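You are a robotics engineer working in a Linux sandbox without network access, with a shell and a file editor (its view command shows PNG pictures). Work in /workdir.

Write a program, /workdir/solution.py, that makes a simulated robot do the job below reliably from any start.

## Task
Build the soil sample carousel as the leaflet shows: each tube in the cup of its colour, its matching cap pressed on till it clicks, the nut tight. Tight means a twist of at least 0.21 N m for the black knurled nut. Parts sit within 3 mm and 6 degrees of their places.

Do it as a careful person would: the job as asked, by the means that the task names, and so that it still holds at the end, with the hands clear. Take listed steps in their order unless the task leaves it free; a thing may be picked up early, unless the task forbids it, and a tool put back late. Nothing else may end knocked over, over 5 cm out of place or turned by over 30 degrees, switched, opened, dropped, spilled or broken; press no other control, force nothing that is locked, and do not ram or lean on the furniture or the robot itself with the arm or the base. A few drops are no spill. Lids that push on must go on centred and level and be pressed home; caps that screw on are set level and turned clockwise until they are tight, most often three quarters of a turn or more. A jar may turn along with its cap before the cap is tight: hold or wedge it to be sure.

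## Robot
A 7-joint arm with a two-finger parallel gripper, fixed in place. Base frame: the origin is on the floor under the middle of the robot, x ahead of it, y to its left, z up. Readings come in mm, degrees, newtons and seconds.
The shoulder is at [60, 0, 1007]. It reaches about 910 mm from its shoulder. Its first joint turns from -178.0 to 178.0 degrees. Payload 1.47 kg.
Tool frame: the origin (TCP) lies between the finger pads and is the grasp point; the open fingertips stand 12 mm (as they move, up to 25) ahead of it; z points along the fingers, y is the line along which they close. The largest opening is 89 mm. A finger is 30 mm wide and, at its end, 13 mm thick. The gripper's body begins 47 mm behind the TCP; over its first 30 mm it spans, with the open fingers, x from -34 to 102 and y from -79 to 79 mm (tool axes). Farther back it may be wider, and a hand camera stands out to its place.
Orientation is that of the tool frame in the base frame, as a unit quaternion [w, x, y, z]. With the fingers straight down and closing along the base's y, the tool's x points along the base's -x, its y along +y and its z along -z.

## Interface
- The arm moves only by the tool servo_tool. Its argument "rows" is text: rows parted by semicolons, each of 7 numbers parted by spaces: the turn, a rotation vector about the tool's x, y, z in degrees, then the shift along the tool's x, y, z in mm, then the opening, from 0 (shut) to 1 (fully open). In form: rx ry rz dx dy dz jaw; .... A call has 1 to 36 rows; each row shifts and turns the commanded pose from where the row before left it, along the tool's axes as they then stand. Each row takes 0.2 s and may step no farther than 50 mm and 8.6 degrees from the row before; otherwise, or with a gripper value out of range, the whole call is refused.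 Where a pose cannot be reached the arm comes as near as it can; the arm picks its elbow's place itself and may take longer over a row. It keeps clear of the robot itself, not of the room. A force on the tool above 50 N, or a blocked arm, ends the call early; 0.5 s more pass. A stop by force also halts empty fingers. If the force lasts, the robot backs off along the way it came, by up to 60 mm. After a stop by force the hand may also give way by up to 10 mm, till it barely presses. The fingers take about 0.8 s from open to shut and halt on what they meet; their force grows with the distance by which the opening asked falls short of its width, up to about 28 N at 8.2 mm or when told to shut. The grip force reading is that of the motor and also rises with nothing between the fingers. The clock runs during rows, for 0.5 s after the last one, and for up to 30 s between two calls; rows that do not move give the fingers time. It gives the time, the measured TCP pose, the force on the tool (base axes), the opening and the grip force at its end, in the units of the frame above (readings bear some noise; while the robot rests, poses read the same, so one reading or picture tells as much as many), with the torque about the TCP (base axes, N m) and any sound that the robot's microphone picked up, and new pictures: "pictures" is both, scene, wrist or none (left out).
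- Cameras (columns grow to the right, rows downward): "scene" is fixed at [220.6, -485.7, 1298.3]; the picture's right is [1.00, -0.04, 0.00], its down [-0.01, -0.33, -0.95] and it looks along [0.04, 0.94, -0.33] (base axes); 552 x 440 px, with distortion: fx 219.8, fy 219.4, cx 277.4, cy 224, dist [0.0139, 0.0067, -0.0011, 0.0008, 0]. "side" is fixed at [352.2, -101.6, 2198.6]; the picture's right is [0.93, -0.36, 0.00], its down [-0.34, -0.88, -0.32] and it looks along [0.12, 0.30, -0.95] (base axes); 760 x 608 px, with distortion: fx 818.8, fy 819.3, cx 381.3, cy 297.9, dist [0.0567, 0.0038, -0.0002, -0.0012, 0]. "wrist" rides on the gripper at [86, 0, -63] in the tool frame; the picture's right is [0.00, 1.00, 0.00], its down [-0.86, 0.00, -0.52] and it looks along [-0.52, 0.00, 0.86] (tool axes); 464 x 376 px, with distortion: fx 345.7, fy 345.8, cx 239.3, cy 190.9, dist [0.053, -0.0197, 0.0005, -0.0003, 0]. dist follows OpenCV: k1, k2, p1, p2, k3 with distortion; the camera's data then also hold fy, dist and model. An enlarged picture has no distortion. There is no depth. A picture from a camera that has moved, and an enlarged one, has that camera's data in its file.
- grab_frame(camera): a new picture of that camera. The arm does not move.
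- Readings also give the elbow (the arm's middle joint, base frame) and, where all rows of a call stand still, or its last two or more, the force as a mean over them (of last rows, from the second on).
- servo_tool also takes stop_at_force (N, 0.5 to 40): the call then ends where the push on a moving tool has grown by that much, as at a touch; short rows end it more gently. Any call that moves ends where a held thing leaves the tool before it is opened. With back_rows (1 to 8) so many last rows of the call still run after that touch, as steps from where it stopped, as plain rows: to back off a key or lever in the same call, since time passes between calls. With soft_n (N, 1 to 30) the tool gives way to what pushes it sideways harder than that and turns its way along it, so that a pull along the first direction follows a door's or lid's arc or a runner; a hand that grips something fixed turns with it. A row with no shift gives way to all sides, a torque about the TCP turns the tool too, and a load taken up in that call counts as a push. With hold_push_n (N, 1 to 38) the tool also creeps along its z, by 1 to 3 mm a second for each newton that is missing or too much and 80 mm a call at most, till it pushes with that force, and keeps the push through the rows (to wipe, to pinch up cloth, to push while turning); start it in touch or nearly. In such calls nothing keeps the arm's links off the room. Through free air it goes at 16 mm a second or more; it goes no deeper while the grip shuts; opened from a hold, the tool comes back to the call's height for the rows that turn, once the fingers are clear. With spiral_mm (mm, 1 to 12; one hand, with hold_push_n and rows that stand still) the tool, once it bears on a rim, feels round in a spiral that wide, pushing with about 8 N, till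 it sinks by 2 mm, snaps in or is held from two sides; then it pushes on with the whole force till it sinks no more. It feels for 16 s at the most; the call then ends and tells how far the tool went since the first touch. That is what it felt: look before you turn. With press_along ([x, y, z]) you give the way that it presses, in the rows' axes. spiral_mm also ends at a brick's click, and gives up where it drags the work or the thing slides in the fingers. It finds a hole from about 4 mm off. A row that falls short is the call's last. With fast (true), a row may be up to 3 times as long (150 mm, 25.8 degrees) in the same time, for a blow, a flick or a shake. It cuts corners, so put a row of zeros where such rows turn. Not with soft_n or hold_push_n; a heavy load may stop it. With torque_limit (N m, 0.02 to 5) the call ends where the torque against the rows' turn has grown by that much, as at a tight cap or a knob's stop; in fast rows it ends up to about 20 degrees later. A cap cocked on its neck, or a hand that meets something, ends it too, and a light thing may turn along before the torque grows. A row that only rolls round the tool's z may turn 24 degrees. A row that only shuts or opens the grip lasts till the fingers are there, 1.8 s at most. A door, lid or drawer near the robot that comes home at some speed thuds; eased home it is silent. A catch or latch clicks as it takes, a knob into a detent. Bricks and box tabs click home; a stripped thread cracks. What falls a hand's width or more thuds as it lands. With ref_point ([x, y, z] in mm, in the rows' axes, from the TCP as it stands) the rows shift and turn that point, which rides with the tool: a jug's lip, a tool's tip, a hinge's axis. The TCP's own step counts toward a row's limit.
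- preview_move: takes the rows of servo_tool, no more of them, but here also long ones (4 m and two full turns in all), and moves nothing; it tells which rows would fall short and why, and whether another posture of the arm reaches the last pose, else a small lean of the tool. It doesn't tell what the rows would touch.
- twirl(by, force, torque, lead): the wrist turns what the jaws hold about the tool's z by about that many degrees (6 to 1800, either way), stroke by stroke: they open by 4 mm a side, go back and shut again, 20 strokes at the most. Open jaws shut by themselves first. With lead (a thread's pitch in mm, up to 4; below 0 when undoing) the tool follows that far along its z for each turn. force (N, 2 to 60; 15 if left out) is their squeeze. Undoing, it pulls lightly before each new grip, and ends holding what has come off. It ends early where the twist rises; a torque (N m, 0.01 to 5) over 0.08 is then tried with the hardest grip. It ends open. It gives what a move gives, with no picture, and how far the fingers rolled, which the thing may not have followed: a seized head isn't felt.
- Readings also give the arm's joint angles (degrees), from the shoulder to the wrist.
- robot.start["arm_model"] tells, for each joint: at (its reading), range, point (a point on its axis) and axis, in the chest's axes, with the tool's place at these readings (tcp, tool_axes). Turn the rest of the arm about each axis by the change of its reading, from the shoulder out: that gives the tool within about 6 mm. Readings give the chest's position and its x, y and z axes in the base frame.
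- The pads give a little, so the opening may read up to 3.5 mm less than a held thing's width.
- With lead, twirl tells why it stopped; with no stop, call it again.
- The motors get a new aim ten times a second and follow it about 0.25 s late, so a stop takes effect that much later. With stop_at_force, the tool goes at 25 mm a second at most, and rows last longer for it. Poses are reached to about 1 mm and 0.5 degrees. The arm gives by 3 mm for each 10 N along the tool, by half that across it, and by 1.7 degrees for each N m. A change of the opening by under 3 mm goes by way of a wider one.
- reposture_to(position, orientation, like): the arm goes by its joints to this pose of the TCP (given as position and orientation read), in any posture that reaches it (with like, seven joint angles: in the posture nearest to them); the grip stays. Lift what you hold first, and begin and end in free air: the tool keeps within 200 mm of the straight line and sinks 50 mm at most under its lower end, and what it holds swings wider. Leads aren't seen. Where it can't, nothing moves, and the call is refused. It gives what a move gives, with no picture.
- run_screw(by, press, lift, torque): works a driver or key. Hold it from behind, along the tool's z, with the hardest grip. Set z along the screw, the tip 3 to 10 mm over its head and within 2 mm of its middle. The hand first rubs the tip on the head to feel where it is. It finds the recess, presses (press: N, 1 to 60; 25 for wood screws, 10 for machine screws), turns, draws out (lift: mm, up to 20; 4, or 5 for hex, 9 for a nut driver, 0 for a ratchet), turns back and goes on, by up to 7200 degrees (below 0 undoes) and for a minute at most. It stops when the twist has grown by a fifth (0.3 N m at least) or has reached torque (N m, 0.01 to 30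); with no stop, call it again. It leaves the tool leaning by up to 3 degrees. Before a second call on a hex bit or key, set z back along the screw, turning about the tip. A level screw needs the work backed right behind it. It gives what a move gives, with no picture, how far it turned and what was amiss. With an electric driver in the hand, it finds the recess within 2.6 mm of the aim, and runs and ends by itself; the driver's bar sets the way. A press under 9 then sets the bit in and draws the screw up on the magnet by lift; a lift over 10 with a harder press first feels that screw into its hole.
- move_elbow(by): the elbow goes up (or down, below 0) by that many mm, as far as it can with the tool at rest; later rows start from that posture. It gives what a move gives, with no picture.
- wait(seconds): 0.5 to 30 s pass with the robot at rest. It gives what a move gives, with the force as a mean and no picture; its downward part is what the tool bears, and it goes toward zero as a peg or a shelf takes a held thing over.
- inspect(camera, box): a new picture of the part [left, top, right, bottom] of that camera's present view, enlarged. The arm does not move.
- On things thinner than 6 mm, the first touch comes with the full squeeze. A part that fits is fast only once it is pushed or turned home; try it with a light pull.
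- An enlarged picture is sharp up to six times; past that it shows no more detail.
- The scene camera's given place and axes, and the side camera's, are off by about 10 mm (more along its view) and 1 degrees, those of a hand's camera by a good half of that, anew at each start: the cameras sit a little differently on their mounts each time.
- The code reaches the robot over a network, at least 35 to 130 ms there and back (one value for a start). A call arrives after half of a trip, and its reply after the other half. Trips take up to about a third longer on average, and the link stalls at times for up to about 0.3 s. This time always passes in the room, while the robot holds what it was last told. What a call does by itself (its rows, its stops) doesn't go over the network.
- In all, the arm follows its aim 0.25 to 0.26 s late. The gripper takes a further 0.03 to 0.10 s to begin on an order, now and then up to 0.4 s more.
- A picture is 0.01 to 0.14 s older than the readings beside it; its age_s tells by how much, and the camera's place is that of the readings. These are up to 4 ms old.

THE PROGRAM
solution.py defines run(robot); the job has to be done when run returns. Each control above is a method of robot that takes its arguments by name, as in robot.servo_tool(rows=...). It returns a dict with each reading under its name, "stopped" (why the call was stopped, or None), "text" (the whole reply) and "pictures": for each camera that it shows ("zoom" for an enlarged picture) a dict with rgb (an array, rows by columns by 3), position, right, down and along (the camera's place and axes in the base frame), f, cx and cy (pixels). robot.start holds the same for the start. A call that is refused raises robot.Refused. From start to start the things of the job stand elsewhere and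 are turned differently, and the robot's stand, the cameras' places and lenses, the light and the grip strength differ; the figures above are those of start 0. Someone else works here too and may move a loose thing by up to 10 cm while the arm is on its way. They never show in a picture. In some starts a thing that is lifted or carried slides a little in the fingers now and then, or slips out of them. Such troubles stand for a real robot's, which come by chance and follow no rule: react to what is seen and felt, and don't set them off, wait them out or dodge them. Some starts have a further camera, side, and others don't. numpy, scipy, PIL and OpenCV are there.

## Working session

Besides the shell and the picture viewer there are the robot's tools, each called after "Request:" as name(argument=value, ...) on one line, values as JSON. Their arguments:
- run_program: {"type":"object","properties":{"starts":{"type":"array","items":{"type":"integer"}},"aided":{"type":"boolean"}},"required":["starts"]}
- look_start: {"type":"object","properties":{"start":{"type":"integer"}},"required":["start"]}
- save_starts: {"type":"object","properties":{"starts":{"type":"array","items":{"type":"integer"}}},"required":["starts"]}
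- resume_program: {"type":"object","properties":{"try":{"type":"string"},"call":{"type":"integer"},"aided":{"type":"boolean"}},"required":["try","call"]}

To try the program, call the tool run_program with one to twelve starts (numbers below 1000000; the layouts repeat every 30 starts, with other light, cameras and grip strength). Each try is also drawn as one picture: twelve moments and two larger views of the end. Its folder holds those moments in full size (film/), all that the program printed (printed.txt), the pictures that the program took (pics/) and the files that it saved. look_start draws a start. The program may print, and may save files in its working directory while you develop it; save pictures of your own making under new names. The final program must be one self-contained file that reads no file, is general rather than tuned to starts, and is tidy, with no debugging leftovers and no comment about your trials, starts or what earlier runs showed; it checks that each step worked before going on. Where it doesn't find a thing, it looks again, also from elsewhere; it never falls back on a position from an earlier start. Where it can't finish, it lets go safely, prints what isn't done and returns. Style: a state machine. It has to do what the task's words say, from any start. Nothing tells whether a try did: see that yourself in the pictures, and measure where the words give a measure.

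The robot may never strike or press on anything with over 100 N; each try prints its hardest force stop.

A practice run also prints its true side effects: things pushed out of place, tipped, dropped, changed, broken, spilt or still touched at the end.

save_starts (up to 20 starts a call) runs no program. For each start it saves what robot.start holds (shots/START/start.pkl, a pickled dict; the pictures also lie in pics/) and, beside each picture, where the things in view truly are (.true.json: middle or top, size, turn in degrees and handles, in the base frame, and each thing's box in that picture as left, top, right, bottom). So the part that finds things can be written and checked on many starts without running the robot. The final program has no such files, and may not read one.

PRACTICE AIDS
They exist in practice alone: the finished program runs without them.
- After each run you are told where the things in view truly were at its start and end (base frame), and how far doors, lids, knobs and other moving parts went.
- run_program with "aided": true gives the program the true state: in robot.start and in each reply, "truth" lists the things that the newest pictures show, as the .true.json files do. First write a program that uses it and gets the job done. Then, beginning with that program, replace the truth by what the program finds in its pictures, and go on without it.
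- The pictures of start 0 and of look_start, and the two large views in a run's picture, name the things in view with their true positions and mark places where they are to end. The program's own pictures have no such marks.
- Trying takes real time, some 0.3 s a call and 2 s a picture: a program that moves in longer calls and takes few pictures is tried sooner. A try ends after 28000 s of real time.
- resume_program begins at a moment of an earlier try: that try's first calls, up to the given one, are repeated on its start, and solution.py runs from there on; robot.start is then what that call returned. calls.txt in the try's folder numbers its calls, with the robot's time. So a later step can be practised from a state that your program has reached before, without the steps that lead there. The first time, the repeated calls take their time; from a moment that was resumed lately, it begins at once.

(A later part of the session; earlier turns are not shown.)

```bash
cd /workdir && wc -l dev/*.py && cat dev/build.sh && cat dev/zdev.py
```

```text
   130 dev/a_geom.py
   166 dev/b_arm.py
    62 dev/bundle.py
   269 dev/c_shapes.py
   393 dev/d_sight.py
   247 dev/e_scene.py
    15 dev/ed.py
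   341 dev/f_plan.py
   485 dev/g_job.py
    73 dev/meas.py
    46 dev/meas2.py
    76 dev/mini.py
    53 dev/off.py
    10 dev/sheet.py
    10 dev/t.py
    19 dev/t1.py
    11 dev/t2.py
    19 dev/tfind.py
    28 dev/tplan.py
    34 dev/tstock.py
    32 dev/x1.py
   121 dev/zdev.py
  2640 total
#!/bin/sh
# build.sh [dev] [extra files]
cd /workdir/dev; cat [a-z]_*.py > ../solution.py; if [ "$1" = dev ]; then shift; cat zdev.py "$@" >> ../solution.py; fi; python3 -m py_compile ../solution.py; rm -rf ../__pycache__; wc -l ../solution.py


# ======================= development aids (never part of the final build) =======================
import pickle as _pk, time as _tm, traceback as _tb
_LOG=[]; _JOB=[None]; _T0=_tm.time(); _TRUTH={}
def _short(n): return {'brass collar':'collar','white cup plate':'cup plate','grey guide plate':'guide plate','orange star keeper':'star','black knurled nut':'nut'}.get(n,n.replace(' sample tube',' tube').replace(' tube cap',' cap'))
_F=[None]
def _say(*a):
    if _F[0] is None: _F[0]=open('trace.txt','w')
    print(*a,file=_F[0],flush=True)
def _r(x,n=1): return np.round(np.asarray(x,float),n).tolist()
def _snapshot(j):
    sc=j.scene; e=j.errand
    return dict(mount=j.camera.mount,ground=j.camera.ground,base=sc.base.pose,parts=[(p.pose if p.pose is None else p.pose.copy(),p.fitted) for p in sc.parts],part=j.part and j.part.name,hold=e and e.hold.copy(),holding=j.holding,clock=j.arm.reply['clock'])
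def _look(self):
    self.arm.settle(); r=self.robot.inspect(camera='wrist',box=self.camera.box); pic=r['pictures']['zoom']
    T={_short(t['name']):t for t in r.get('truth') or []}; _TRUTH.clear(); _TRUTH.update(T)
    _LOG.append(dict(state=self.state_name,pic={k:v for k,v in pic.items() if k!='rgb'},png=cv2.imencode('.png',pic['rgb'])[1],tool=self.arm.measured,op=self.arm.opening,truth=T,**_snapshot(self)))
    v=View(pic,self.camera,self.arm.measured,self.arm.opening); v.n=len(_LOG)-1; return v
Job.look=_look
def _wrap_state(name):
    f=getattr(Job,name)
    def g(self):
        self.state_name=name; t=_tm.process_time(); n=len(_LOG); res=None
        try:
            res=f(self); return res
        except Exception as ex:
            res=ex; raise
        finally:
            a=self.arm; e=self.errand; x=''
            if name=='choose' and res==State.APPROACH: x='pick %s m%.1f %s'%(_r(e.pick,0),e.merit,'' if e.spot is None else 'spot %s slant %d h%d'%(_r(e.spot,0),e.slant,e.heading))
            if name=='calibrate' and self.scene.base.pose is not None: x='base %s %.2f mount %s'%(_r(self.scene.base.pose[:3,3],2),yaw_of(self.scene.base.pose),_r(self.camera.mount[:3,3],2))
            if name in('insert',): x='left %.1f heard %s'%(self.height_left(),a.heard[:40])
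            if name=='grasp': x='op %.1f f%.0f'%(a.opening,a.reply['finger_force'])
            if name=='take_stock':
                x='missing %s clutter %d'%([p.name for p in self.scene.parts if p.pose is None],len(self.scene.clutter)); _pk.dump((self.scene.clutter,self.scene.floor_space),open('map.pkl','wb'))
            if name=='check' and self.part.pose is not None: x='off %s yaw %.1f lean %.1f'%(_r(self.part.shape.middle(self.part.pose)-self.part.shape.middle(self.scene.place_of(self.part))),wrap(yaw_of(self.part.pose)-yaw_of(self.scene.base.pose)),lean_of(self.part.pose))
            _say('%4.0f c%d v%d %-9s %-11s cpu%.1f %s%s'%(a.reply['clock'],_CALLS[0],n,name,self.part.name if self.part else '',_tm.process_time()-t,x,'' if isinstance(res,State) else ' !! %r'%res))
    setattr(Job,name,g)
for _s in State:
    if _s is not State.END: _wrap_state(_s.name.lower())
_sight=Scene.sight
def _sight2(self,part,guess,views):
    s=_sight(self,part,guess,views)
    if _JOB[0].state_name=='approach':
        t=_TRUTH.get(part.name); _say('       sight e%.2f c%.2f n%d mark%.1f moved %s lean %.0f'%(s.edges,s.colour,s.count,s.mark,_r(s.pose[:3,3]-guess[:3,3]),lean_of(s.pose)),'err %s %.0f'%(_r(part.shape.middle(s.pose)-t['centre']),wrap(yaw_of(s.pose)-t['yaw']) if part.shape.symmetry else 0) if t else '')
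    return s
Scene.sight=_sight2
_sh=Job.see_hold
def _sh2(self,view):
    h=self.errand.hold; ok=_sh(self,view); g=self.errand.hold; sh=self.part.shape; t=_TRUTH.get(self.part.name); s=judge(sh,view.tool@g,[view])
    _say('       hold ok=%s e%.2f c%.2f d%s rot%s'%(ok,s.edges,s.colour,_r(sh.middle(g)-sh.middle(h),2),_r(Rotation.from_matrix(g[:3,:3]@h[:3,:3].T).as_rotvec(degrees=True))),'err %s tilt %s'%(_r(sh.middle(view.tool@g)-t['centre']),t['tilt']) if t else '')
    return ok
Job.see_hold=_sh2
_sf=Job.see_fitted
def _sf2(self,part,views,others):
    s=_sf(self,part,views,others); _say('       fitted %s e%.2f c%.2f n%d off %s'%(part.name,s.edges,s.colour,s.count,_r(part.shape.middle(s.pose)-part.shape.middle(self.scene.place_of(part))))); return s
Job.see_fitted=_sf2
_cal=Scene.calibrate
def _cal2(self,views):
    s=_cal(self,views); _say('       cal views %d e%.2f mark %.1f'%(len(views),s.edges,s.mark)); return s
Scene.calibrate=_cal2
_press=Arm.press
def _press2(self,force,*a,**k):
    p=self.measured[:3,3]; l=_JOB[0].height_left(); _press(self,force,*a,**k); _say('       PRESS at left %.1f %s %s went %s: %s'%(l,force,list(k),_r(self.measured[:3,3]-p),(self.reply['stopped'] or '')[:70]))
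Arm.press=_press2
_tw=Job.twist_borne
def _tw2(self):
    n=_CALLS[0]; t=_tw(self); _say('       twist %.3f after %d rows'%(t,_CALLS[0]-n-1)); return t
Job.twist_borne=_tw2
_find=Scene.find
def _find2(self,part,views):
    _find(self,part,views); T={}
    for v in views: T.update(_LOG[v.n]['truth'])
    t=T.get(part.name); c=None if part.pose is None else part.shape.middle(part.pose)
    if _JOB[0].state_name!='take_stock' or c is None or (t and (norm(c-t['centre'])>6 or (abs(lean_of(part.pose)-t['tilt'])>10 and part.kind!='collar'))):
        _say('       FIND',part.name,None if c is None else (_r(c,0),round(lean_of(part.pose))),'truth',t and (t['centre'],t['tilt']))
Scene.find=_find2
_lose=Scene.review
def _rev2(self,views):
    a=[p for p in self.parts if p.pose is not None]; _lose(self,views)
    for p in a:
        if p.pose is None: _say('       REVIEW lost',p.name,_r(p.last_seen,0),'truth',(_TRUTH.get(p.name) or {}).get('centre'))
Scene.review=_rev2
_CALLS=[0]
_swing=Arm.swing
def _swing2(self,hand):
    d=self.joints-posture(hand,self.shoulder)[0]; ok=_swing(self,hand)
    if _JOB[0].state_name!='survey' and (abs(d).max()>50 or not ok): _say('       SWING',ok,_r(hand,0),'strayed',_r(d,0))
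    return ok
Arm.swing=_swing2
# ---- fault injection: the program is not told
DROP=0.2
_rng=np.random.default_rng(); _glide=Arm.glide; _DROPS={}
def _glide2(self,hands):
    j=_JOB[0]
    if j.holding and j.state_name in('carry','set_down') and _DROPS.get(j.part.name,0)<1 and _rng.random()<DROP*{'nut':2.5,'star':2,'plate':1.5,'collar':2}.get(j.part.kind,1):
        _DROPS[j.part.name]=1; k=_rng.integers(1,len(hands)+1)
        if not _glide(self,hands[:k]): return False
        rest=hands[k:k+3]; self.jaw=min((j.part.shape.grip_width+12)/89,1); _say('       INJECT drop',j.part.name,_r(self.hand,0))
        self.follow(rest) if len(rest) else self.run_rows([[0]*6]*2)
        self.settle(); self.set_opening(0); return False
    return _glide(self,hands)
Arm.glide=_glide2
class _Robot:
    def __init__(s,r): s.r=r; s.start=r.start; s.Refused=r.Refused
    def __getattr__(s,n):
        def f(**k):
            _CALLS[0]+=1; r=getattr(s.r,n)(**k)
            st=r.get('stopped')
            if r.get('heard') and 'snap' not in str(r['heard']): _say('       HEARD',r['heard'])
            if (st and 'as much as was asked' not in st and 'spiral_mm' not in k) or 'out of reach' in r['text']: _say('       STOP',n,(st or r['text'][max(r['text'].find('out of reach')-30,0):].split('\n')[0])[:160],r.get('position'),_r(r['joint angles'],0))
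            if n=='twirl': _say('       twirl',r.get('fingers rolled'),r['position'],r['wrist_torque'])
            return r
        return f
def run(robot):
    globals()['_rng']=np.random.default_rng(int(abs(sum(robot.start['position']))*10)+int(robot.start['pictures']['wrist']['rgb'].sum()%9973))
    j=_JOB[0]=Job(_Robot(robot))
    try: j.run()
    except Exception: _say(_tb.format_exc()); print(_tb.format_exc()[-900:])
    finally: _pk.dump(dict(log=_LOG,end=_snapshot(j),start={k:v for k,v in robot.start.items() if k!='pictures'},wrist=robot.start['pictures']['wrist']),open('log.pkl','wb')); _say('real %.0f cpu %.0f'%(_tm.time()-_T0,_tm.process_time()))
```

```bash
cd /workdir && cat dev/a_geom.py dev/b_arm.py dev/c_shapes.py
```

```text
"""Builds the soil sample carousel: a state machine over sight, planning and guarded moves.

Lengths are in mm, angles in degrees, forces in N, all in the base frame unless said otherwise.
A hand pose is (x, y, z, heading, tilt): the fingers close along a level line, the hand camera
looks towards the heading, and a positive tilt points the fingers towards the heading too.
"""
from contextlib import suppress
from dataclasses import dataclass, field
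from enum import Enum, auto
from functools import cached_property
from itertools import chain, product

import cv2
import numpy as np
from scipy.ndimage import binary_fill_holes, gaussian_filter1d, label
from scipy.sparse.csgraph import connected_components
from scipy.spatial import cKDTree
from scipy.spatial.transform import Rotation

UP = np.array([0.0, 0.0, 1.0])


class Trouble(Exception):
    """A step did not work out; it may be tried again."""


class GiveUp(Exception):
    """The job cannot be finished."""


# ---------------------------------------------------------------------------------------------
# Geometry
# ---------------------------------------------------------------------------------------------

def norm(v):
    return np.sqrt(dot(v, v))


def unit(v):
    return v / np.maximum(norm(v), 1e-9)[..., None]


def dot(a, b):
    return np.einsum("...i,...i->...", a, b)


def square_to(axis, v):
    """The part of a vector that is square to a unit axis."""
    return v - axis * dot(axis, v)[..., None]


def wrap(angle):
    return (angle + 180.0) % 360.0 - 180.0


def bearing(v):
    return np.degrees(np.arctan2(v[..., 1], v[..., 0]))


def towards(angle):
    """The level unit vector of a bearing."""
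    a = np.radians(angle)
    return np.stack([np.cos(a), np.sin(a), np.zeros_like(a)], -1)


def turn(vector):
    return Rotation.from_rotvec(vector, degrees=True).as_matrix()


def frame(position=(0, 0, 0), rotation=np.eye(3)):
    """A 4 x 4 pose."""
    pose = np.eye(4)
    pose[:3, :3], pose[:3, 3] = rotation, position
    return pose


def upright(position, yaw=0.0):
    return frame(position, turn(UP * yaw))


def apply(pose, points):
    return points @ pose[:3, :3].T + pose[:3, 3]


def yaw_of(pose):
    return float(bearing(pose[:3, 0]))


def lean_of(pose):
    """The angle between a part's axis and the vertical."""
    return float(np.degrees(np.arccos(np.clip(pose[2, 2], -1, 1))))


def tool_axes(hand):
    """Rotation matrices of hand poses."""
    hand = np.asarray(hand, float)
    ahead, tilt = towards(hand[..., 3]), np.radians(hand[..., 4])[..., None]
    x = -ahead * np.cos(tilt) - UP * np.sin(tilt)
    z = ahead * np.sin(tilt) - UP * np.cos(tilt)
    return np.stack([x, np.cross(z, x), z], -1)


def tool_frame(hand):
    return frame(hand[:3], tool_axes(hand))


def hand_of(pose):
    """The hand pose nearest to a tool frame."""
    heading = bearing(pose[:3, 1]) - 90.0
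    tilt = np.degrees(np.arctan2(pose[:3, 2] @ towards(heading), -pose[2, 2]))
    return np.array([*pose[:3, 3], heading, tilt])


def levelled(pose):
    """A pose with its axis set exactly upright, level or upside down, whichever is nearest."""
    axis = pose[:3, 2]
    exact = UP * np.sign(axis[2]) if abs(axis[2]) > 0.7 else unit(axis * [1, 1, 0])
    return frame(pose[:3, 3], Rotation.align_vectors([exact], [axis])[0].as_matrix() @ pose[:3, :3])


def raised(hand, by):
    return np.asarray(hand, float) + np.array([0, 0, by, 0, 0.0])


def between(start, goal, step, angle=7.5):
    """Hand poses along the straight way, the start left out."""
    change = goal - start
    count = int(max(norm(change[:3]) / step, norm(change[3:]) / angle)) + 1
    return start + change * np.linspace(0, 1, count + 1)[1:, None]


# ---------------------------------------------------------------------------------------------
# The arm
# ---------------------------------------------------------------------------------------------

FULL_OPENING = 89.0
UPPER_ARM = (293.0, 52.5)       # along the link, and across it
FOREARM = (342.5, 77.5)
WRIST = (247.0, 76.0)


def fingertip(opening):
    """How far the fingertips stand ahead of the TCP."""
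    return float(np.interp(opening, [0, 26, 45, 65, 89], [24.4, 25.2, 23.6, 20.1, 12.0]))


def posture(hands, shoulder):
    """Joint angles with the elbow on top, the reach to spare, the wrist and the forearm's axis."""
    hands = np.asarray(hands, float)
    axes = tool_axes(hands)
    z = axes[..., 2]
    knuckle = hands[..., :3] - WRIST[0] * z - shoulder
    upper, fore = np.hypot(*UPPER_ARM), np.hypot(*FOREARM)
    forearm, outward = unit(knuckle * [1, 1, 0]), unit(square_to(z, knuckle))
    for _ in range(8):
        across = square_to(z, forearm)
        across = unit(across + outward * np.maximum(1 - 2 * norm(across), 0)[..., None])
        wrist = knuckle - WRIST[1] * across
        span = np.clip(norm(wrist), 60.0, upper + fore - 1e-6)
        slope = np.arctan2(norm(wrist[..., :2]), wrist[..., 2])
        lower = (slope + np.arccos((fore ** 2 + span ** 2 - upper ** 2) / (2 * fore * span))
                 + np.arctan2(FOREARM[1], FOREARM[0]))
        forearm = towards(bearing(wrist)) * np.sin(lower)[..., None] + UP * np.cos(lower)[..., None]
    higher = (slope - np.arccos((upper ** 2 + span ** 2 - fore ** 2) / (2 * upper * span))
              - np.arctan2(UPPER_ARM[1], UPPER_ARM[0]))

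    def twist(a, b, axis):
        return np.arctan2(dot(np.cross(a, b), axis), dot(a, b))

    joints = np.stack([np.radians(bearing(wrist)), higher, 0 * higher, lower - higher,
                       twist(towards(bearing(wrist) + 90), np.cross(across, z), forearm),
                       np.arctan2(dot(forearm, across), dot(forearm, z)),
                       twist(across, axes[..., 0], z)], -1)
    return np.degrees(joints), upper + fore - norm(wrist), wrist + shoulder, forearm


class Arm:
    """Moves the hand, and keeps track of its commanded pose and of what was heard."""

    def __init__(self, robot):
        self.robot, self.reply, self.heard = robot, robot.start, ""
        self.shoulder = (np.array(robot.start["chest position"])
                         + np.array(robot.start["arm_model"]["point"][1]))
        self.aim = self.measured
        self.jaw = min(self.opening / FULL_OPENING, 1.0)

    @property
    def measured(self):
        w, x, y, z = self.reply["orientation"]
        return frame(self.reply["position"], Rotation.from_quat([x, y, z, w]).as_matrix())

    @property
    def hand(self):
        return hand_of(self.aim)

    @property
    def opening(self):
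        return self.reply["opening"]

    @property
    def joints(self):
        return np.array(self.reply["joint angles"])

    def ease(self, hands):
        """How well hand poses lie within reach and joint ranges; below zero they do not."""
        joints, spare, wrist, _ = posture(hands, self.shoulder)
        return np.minimum.reduce([spare - 5, 167 - abs(joints[..., 6]), 140 - abs(joints[..., 4]),
                                  0.6 * (joints[..., 5] + 8), 160 - joints[..., 3],
                                  norm((wrist - self.shoulder)[..., :2]) - 170])

    def call(self, control, **arguments):
        self.reply = getattr(self.robot, control)(**arguments)
        self.heard += str(self.reply.get("heard") or "")
        return self.reply

    def settle(self):
        self.call("wait", seconds=0.5)

    def run_rows(self, rows, **guards):
        """Runs rows of turn and shift with the grip as it is; False if they ended early."""
        text = ";".join(" ".join("%.4f" % value for value in (*row, self.jaw)) for row in rows)
        reply = self.call("servo_tool", rows=text, **guards)
        return not reply["stopped"] and "out of reach" not in reply["text"]

    def follow(self, hands, **guards):
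        """Goes through closely spaced hand poses; False if the move ended early."""
        for first in range(0, len(hands), 36):
            poses = [self.aim, *map(tool_frame, hands[first:first + 36])]
            steps = [np.linalg.inv(before) @ after for before, after in zip(poses, poses[1:])]
            rows = [[*Rotation.from_matrix(step[:3, :3]).as_rotvec(degrees=True), *step[:3, 3]]
                    for step in steps]
            arrived = self.run_rows(rows, **guards)
            self.aim = poses[-1] if arrived else self.measured
            if not arrived:
                if "on the row's line" in self.reply["text"]:
                    way = unit(poses[-1][:3, 3] - poses[0][:3, 3])
                    self.aim = frame(poses[0][:3, 3] + way * dot(way, self.aim[:3, 3] - poses[0][:3, 3]),
                                     poses[-1][:3, :3])
                return False
        return True

    def line(self, goal, step=30.0, **guards):
        """Goes straight to a hand pose, turning the short way; False if it ended early."""
        start, goal = self.hand, np.array(goal, float)
        goal[3] = start[3] + wrap(goal[3] - start[3])
        return self.follow(between(start, goal, step), **guards)

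    def feel(self, goal, force):
        """Goes gently towards a hand pose; True if it met nothing on the way."""
        return self.line(goal, 4.0, stop_at_force=force)

    def press(self, force, turns=(0, 0, 0), **spiral):
        """Pushes down, turning about the vertical or feeling round in a spiral."""
        down = -self.aim[2, :3]
        self.run_rows([[*(angle * down), 0, 0, 0] for angle in turns], hold_push_n=force,
                      press_along=[float(v) for v in down], **spiral)
        self.aim = self.measured

    def swing(self, hand):
        """Goes by the joints to a pose in free air, with the elbow on top."""
        x, y, z, w = Rotation.from_matrix(tool_axes(hand)).as_quat()
        try:
            self.call("reposture_to", position=[float(v) for v in hand[:3]],
                      orientation=[float(v) for v in (w, x, y, z)],
                      like=[float(v) for v in posture(hand, self.shoulder)[0]])
        except self.robot.Refused:
            return False
        self.aim = self.measured if self.reply["stopped"] else tool_frame(hand)
        return not self.reply["stopped"]

    def glide(self, hands):
        """Follows poses through free air, and sets the elbow back on top wherever it has strayed."""
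        while len(hands):
            arrived, last = self.follow(hands[:8]), len(hands[:8]) - 1
            if self.reply["stopped"]:
                return False
            if not arrived:
                last = np.argmin([norm((tool_frame(hand) - self.aim).T) @ [50, 50, 50, 1] for hand in hands[:8]])
            strayed = abs(self.joints - posture(hands[last], self.shoulder)[0]).max()
            if not arrived or strayed > (20 if len(hands) > 8 else 6):
                if not self.swing(hands[last]) and (self.reply["stopped"] or not arrived):
                    return False
            hands = hands[last + 1:]
        return True

    def twirl(self, **arguments):
        """Turns what is between the fingers and unwinds the wrist; True if the twist ended it."""
        wrist = self.joints[6]
        stopped = self.call("twirl", **arguments)["stopped"]
        self.run_rows([[0, 0, (wrist - self.joints[6]) / 16, 0, 0, 0]] * 16)
        self.aim = self.measured
        return bool(stopped)

    def set_opening(self, width):
        self.jaw = float(np.clip(width / FULL_OPENING, 0, 1))
        self.run_rows([[0] * 6])


# ---------------------------------------------------------------------------------------------
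# What the kit looks like. A part's z runs up its axis from its foot, its x points at its mark.
# ---------------------------------------------------------------------------------------------

SEATS = {"yellow": -18.0, "green": 54.0, "blue": 126.0, "purple": 198.0, "red": 270.0}
SEAT_RADIUS = 46.0
SPINDLE_TIP = 183.1
BASE_PLATE = 6.0
STANDING, LYING, INVERTED = 0.0, 90.0, 180.0

# Against the table's colour: hue, its spread, and the least saturation that counts in full.
HUES = {"red": (0, 13, 0.2), "orange": (24, 9, 0.5), "brass": (38, 9, 0.3), "yellow": (47, 9, 0.2),
        "green": (137, 30, 0.15), "blue": (223, 14, 0.22), "purple": (272, 22, 0.15),
        "grey": (227, 28, 0.08)}
COLOURS = [*HUES, "black"]
SHOWS, LACKS, BESIDE = 1, 0, -1     # a colour at a point; beside the outline it lacks, seen from either end


def around(radius, z, count, centre=(0, 0)):
    """Points of a level circle, and their outward directions."""
    outward = towards(np.arange(count) * 360.0 / count)
    return outward * radius + [*centre, z], outward


def seat_centre(colour):
    return SEAT_RADIUS * towards(SEATS[colour])[:2]


@dataclass
class Shape:
    """The bodies, edges and colours of a thing, and where it is gripped."""

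    radius: float
    height: float
    colour: str = None
    grip_width: float = 0.0
    grip_depth: float = 0.0
    flange: float = 0.0
    symmetry: int = 0               # like sectors, told apart by the mark; 0 for a round thing
    postures: tuple = (STANDING,)
    mark: np.ndarray = None         # points on the mark
    mark_sign: float = -1.0         # whether the mark is darker or lighter than its ground
    bodies: np.ndarray = field(default_factory=lambda: np.zeros((0, 6)))    # x y inner outer z z
    edges: np.ndarray = field(default_factory=lambda: np.zeros((0, 7)))     # point, tangent, flank
    dabs: np.ndarray = field(default_factory=lambda: np.zeros((0, 8)))      # point, normal, colour, shows
    hull: np.ndarray = field(default_factory=lambda: np.zeros((0, 3)))

    def middle(self, poses):
        return poses[..., :3, 3] + poses[..., :3, 2] * self.height / 2

    def add_edges(self, points, tangents, flank=0.0):
        rows = np.c_[points, np.broadcast_to(tangents, points.shape), np.full(len(points), flank)]
        self.edges = np.vstack([self.edges, rows])

    def circle(self, radius, z, centre=(0, 0)):
        points, outward = around(radius, z, int(np.clip(2.5 * radius, 16, 72)), centre)
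        self.add_edges(points, np.cross(UP, outward))

    def line(self, start, end, flank=0.0):
        start, end = np.array(start, float), np.array(end, float)
        count = int(np.clip(norm(end - start) / 2.5, 2, 24))
        self.add_edges(start + np.outer((np.arange(count) + 0.5) / count, end - start),
                       unit(end - start), flank)

    def flanks(self, radius, bottom, top):
        """The outline of a cylinder's side, which moves with the eye."""
        for side in (radius, -radius):
            self.line((0, 0, bottom + 1), (0, 0, top - 1), side)

    def body(self, inner, outer, bottom, top, centre=(0, 0)):
        self.bodies = np.vstack([self.bodies, [*centre, inner, outer, bottom, top]])
        for z in np.linspace(bottom, top, int((top - bottom) / 8) + 2):
            self.hull = np.vstack([self.hull, around(outer, z, int(outer) + 2, centre)[0]])

    def paint(self, points, normals, colour=None, shows=SHOWS):
        """Where a colour must show, or must not."""
        rows = np.c_[points, unit(np.broadcast_to(normals, points.shape) * 1.0),
                     np.tile([COLOURS.index(colour or self.colour), shows], (len(points), 1))]
        self.dabs = np.vstack([self.dabs, rows])

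    def paint_puck(self, inner, bottom):
        """Paints a squat round part all over, and the ground about it in any other colour."""
        face = max(inner + 3, self.radius - 5)
        self.paint(around(face, self.height, 8)[0], UP)
        self.paint(around(face, bottom, 8)[0], -UP)
        self.paint(*around(self.radius, (bottom + self.height) / 2, 8))
        for z, way in ((bottom - 2, -1), (self.height + 2, 1)):
            points, outward = around(self.radius + 4, z, 10)
            self.paint(points, 0.4 * UP - outward * way, shows=BESIDE)

    def hub(self):
        """The hub of a plate or of the star, with its mark."""
        self.body(6.45, 12, 0, self.height)
        self.circle(12, self.height)
        self.circle(6.3, self.height)
        self.flanks(12, self.flange + 1, self.height)
        self.mark = np.array([[x, 0, self.height] for x in (7.5, 8.5, 9.5)])


def base_shape():
    shape = Shape(99, SPINDLE_TIP, symmetry=4)
    for side in (0, 90, 180, 270):
        out, along = towards(side), towards(side + 90)
        shape.line(69.6 * out - 68 * along + 5.9 * UP, 69.6 * out + 68 * along + 5.9 * UP)
        shape.line(28.5 * out - 23 * along + 48.5 * UP, 28.5 * out + 23 * along + 48.5 * UP)
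        shape.body(0, 8, 6, 48.7, 21 * (out + along)[:2])
    shape.hull = np.vstack([shape.hull, shape.edges[:, :3]])
    shape.body(0, 28.3, 6, 48.7)
    shape.body(0, 6, 48.7, 164.5)
    shape.body(0, 3, 164.5, SPINDLE_TIP)
    shape.circle(19.3, 51.4)
    shape.circle(3, SPINDLE_TIP)
    shape.flanks(4, 167, SPINDLE_TIP - 1)
    shape.mark = np.array([[x, 0, 51.4] for x in (9.0, 11.0, 13.0, 15.0, 17.0)])
    return shape


def collar_shape():
    shape = Shape(14, 9, "brass", 28, 6.5, postures=(STANDING, LYING))
    shape.body(6.5, 14, 0, 9)
    for z, rim in ((0, 0.7), (9, 8.3)):
        shape.circle(14, rim)
        shape.circle(6.8, z)
    shape.flanks(14, 0, 9)
    shape.paint_puck(6.5, 0)
    return shape


def cup_plate_shape():
    shape = Shape(64, 44, "purple", 24, 14, flange=11.5, symmetry=1)
    shape.body(0, 64, 0, 4.3)
    shape.circle(64, 4.0)
    shape.hub()
    for colour in SEATS:
        centre = seat_centre(colour)
        shape.body(13.75, 17, 4.3, 10.8, centre)
        shape.circle(16.9, 11.3, centre)
        shape.circle(17, 4.3, centre)
        shape.circle(13.75, 4.8, centre)
        shape.paint(around(15.4, 10.8, 8, centre)[0], UP, colour)
        shape.paint(np.array([[*centre, 4.3]]), UP, colour, shows=LACKS)
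    return shape


def guide_plate_shape():
    shape = Shape(65, 42, "grey", 24, 17, flange=5, symmetry=5, mark_sign=1.0)
    shape.body(60, 65, 0, 5)
    shape.body(0, 32, 0, 5)
    shape.circle(65, 5.4)
    shape.circle(65, 0)
    shape.hub()
    for colour, angle in SEATS.items():
        centre = seat_centre(colour)
        shape.body(13.8, 19, 0, 5, centre)
        shape.body(0, 14, 0, 5, 48 * towards(angle + 36)[:2])
        shape.circle(13.75, 5.4, centre)
        shape.circle(13.75, 0.4, centre)
        shape.paint(np.array([r * towards(angle + a) + 5 * UP
                              for r, a in ((25, 0), (40, 36), (58, 24), (58, 48))]), UP)
        shape.paint(around(6, 2, 3, centre)[0], UP, shows=LACKS)
    shape.paint(around(72, 3, 15)[0], UP, shows=LACKS)
    return shape


def tube_shape(colour):
    shape = Shape(13, 75, colour, 26, 20, postures=(STANDING, LYING, INVERTED))
    shape.body(11.5, 13, 0, 75)
    shape.body(0, 13, 0, 2)
    for z in (12, 36, 48, 64):
        shape.circle(13, z)
    shape.circle(12.7, 75)
    shape.circle(11.4, 75)
    shape.flanks(13, 11, 75)
    for z in (16, 24, 32, 52, 60):
        shape.paint(*around(13, z, 10))
    for z in (6, 41, 44, 70):
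        shape.paint(*around(13, z, 10), shows=LACKS)
    return shape


def cap_shape(colour):
    shape = Shape(16, 14.3, colour, 32, 11.3, postures=(STANDING, LYING, INVERTED))
    shape.body(13.2, 15.6, 0, 14.3)
    shape.body(0, 15.4, 8, 14.3)
    shape.circle(15.85, 0)
    shape.circle(15.35, 14.3)
    shape.circle(13.2, 0)
    shape.circle(13.2, 7.7)
    shape.flanks(15.8, 0, 14.3)
    shape.paint_puck(0, 0)
    shape.paint(around(4, 14.3, 4)[0], UP)
    return shape


def star_shape():
    shape = Shape(54, 20, "orange", 24, 13.5, flange=5, symmetry=5)
    shape.body(0, 20, 0, 5)
    shape.hub()
    for angle in SEATS.values():
        out, along = towards(angle), towards(angle + 90)
        for side in (8 * along, -8 * along):
            shape.line(20 * out + side + 5 * UP, 46 * out + side + 5 * UP)
        outward = towards(angle + np.arange(-75, 76, 25))
        shape.add_edges(46 * out + 8 * outward + 5 * UP, np.cross(UP, outward))
        for radius in (26, 36, 46):
            shape.body(0, 7.8, 0, 5, radius * out[:2])
        shape.paint(np.outer((20, 30, 40, 50), out) + 5 * UP, UP)
        shape.paint(np.array([r * towards(angle + a) + 3 * UP
                              for r, a in ((34, 36), (46, 20), (46, 52), (61, 0))]), UP, shows=LACKS)
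    return shape


def nut_shape():
    shape = Shape(16, 20, "black", 32, 12, postures=(STANDING, LYING, INVERTED))
    shape.body(4.3, 15.6, 6.8, 19.6)
    shape.body(4.3, 9, 0, 6.5)
    for radius, z in ((15.5, 19.5), (15.6, 6.8), (4.2, 20), (9, 0), (4.3, 0)):
        shape.circle(radius, z)
    shape.flanks(15.8, 6.5, 20)
    shape.paint_puck(4.3, 6.5)
    return shape


@dataclass(eq=False)
class Thing:
    """A part of the kit, or its base."""

    name: str
    shape: Shape
    seat: np.ndarray = None         # its place in the frame of the base
    pose: np.ndarray = None         # None while it is lost
    last_seen: np.ndarray = None    # where to look first once it is lost
    handy_at: np.ndarray = None     # a pose at which it can wait for its turn
    fitted: bool = False
    searches: int = 0
    failures: int = 0
    trips: int = 0
    failed_grasps: list = field(default_factory=list)
    shunned: list = field(default_factory=list)     # centres and radii of spots not to be used

    @property
    def kind(self):
        return self.name.split()[-1]

    @property
    def on_spindle(self):
        return not self.seat[:2, 3].any()

    @property
    def entry(self):
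        """How far above its place the part is well clear of all that it goes over or into."""
        return {"cap": 50.0, "tube": 66.0}.get(self.kind, SPINDLE_TIP + 15 - self.seat[2, 3])

    def lose(self, point=None):
        self.last_seen = self.shape.middle(self.pose) if point is None else point
        self.pose, self.fitted, self.searches = None, False, 0


def make_parts():
    """The parts in the order of the leaflet."""
    return [Thing("collar", collar_shape(), upright((0, 0, 51.7))),
            Thing("cup plate", cup_plate_shape(), upright((0, 0, 60.9))),
            Thing("guide plate", guide_plate_shape(), upright((0, 0, 105.0))),
            *(Thing(f"{c} tube", tube_shape(c), upright((*seat_centre(c), 64.9))) for c in SEATS),
            *(Thing(f"{c} cap", cap_shape(c), upright((*seat_centre(c), 132.2))) for c in SEATS),
            Thing("star", star_shape(), upright((0, 0, 147.3))),
            Thing("nut", nut_shape(), upright((0, 0, 167.3)))]
```

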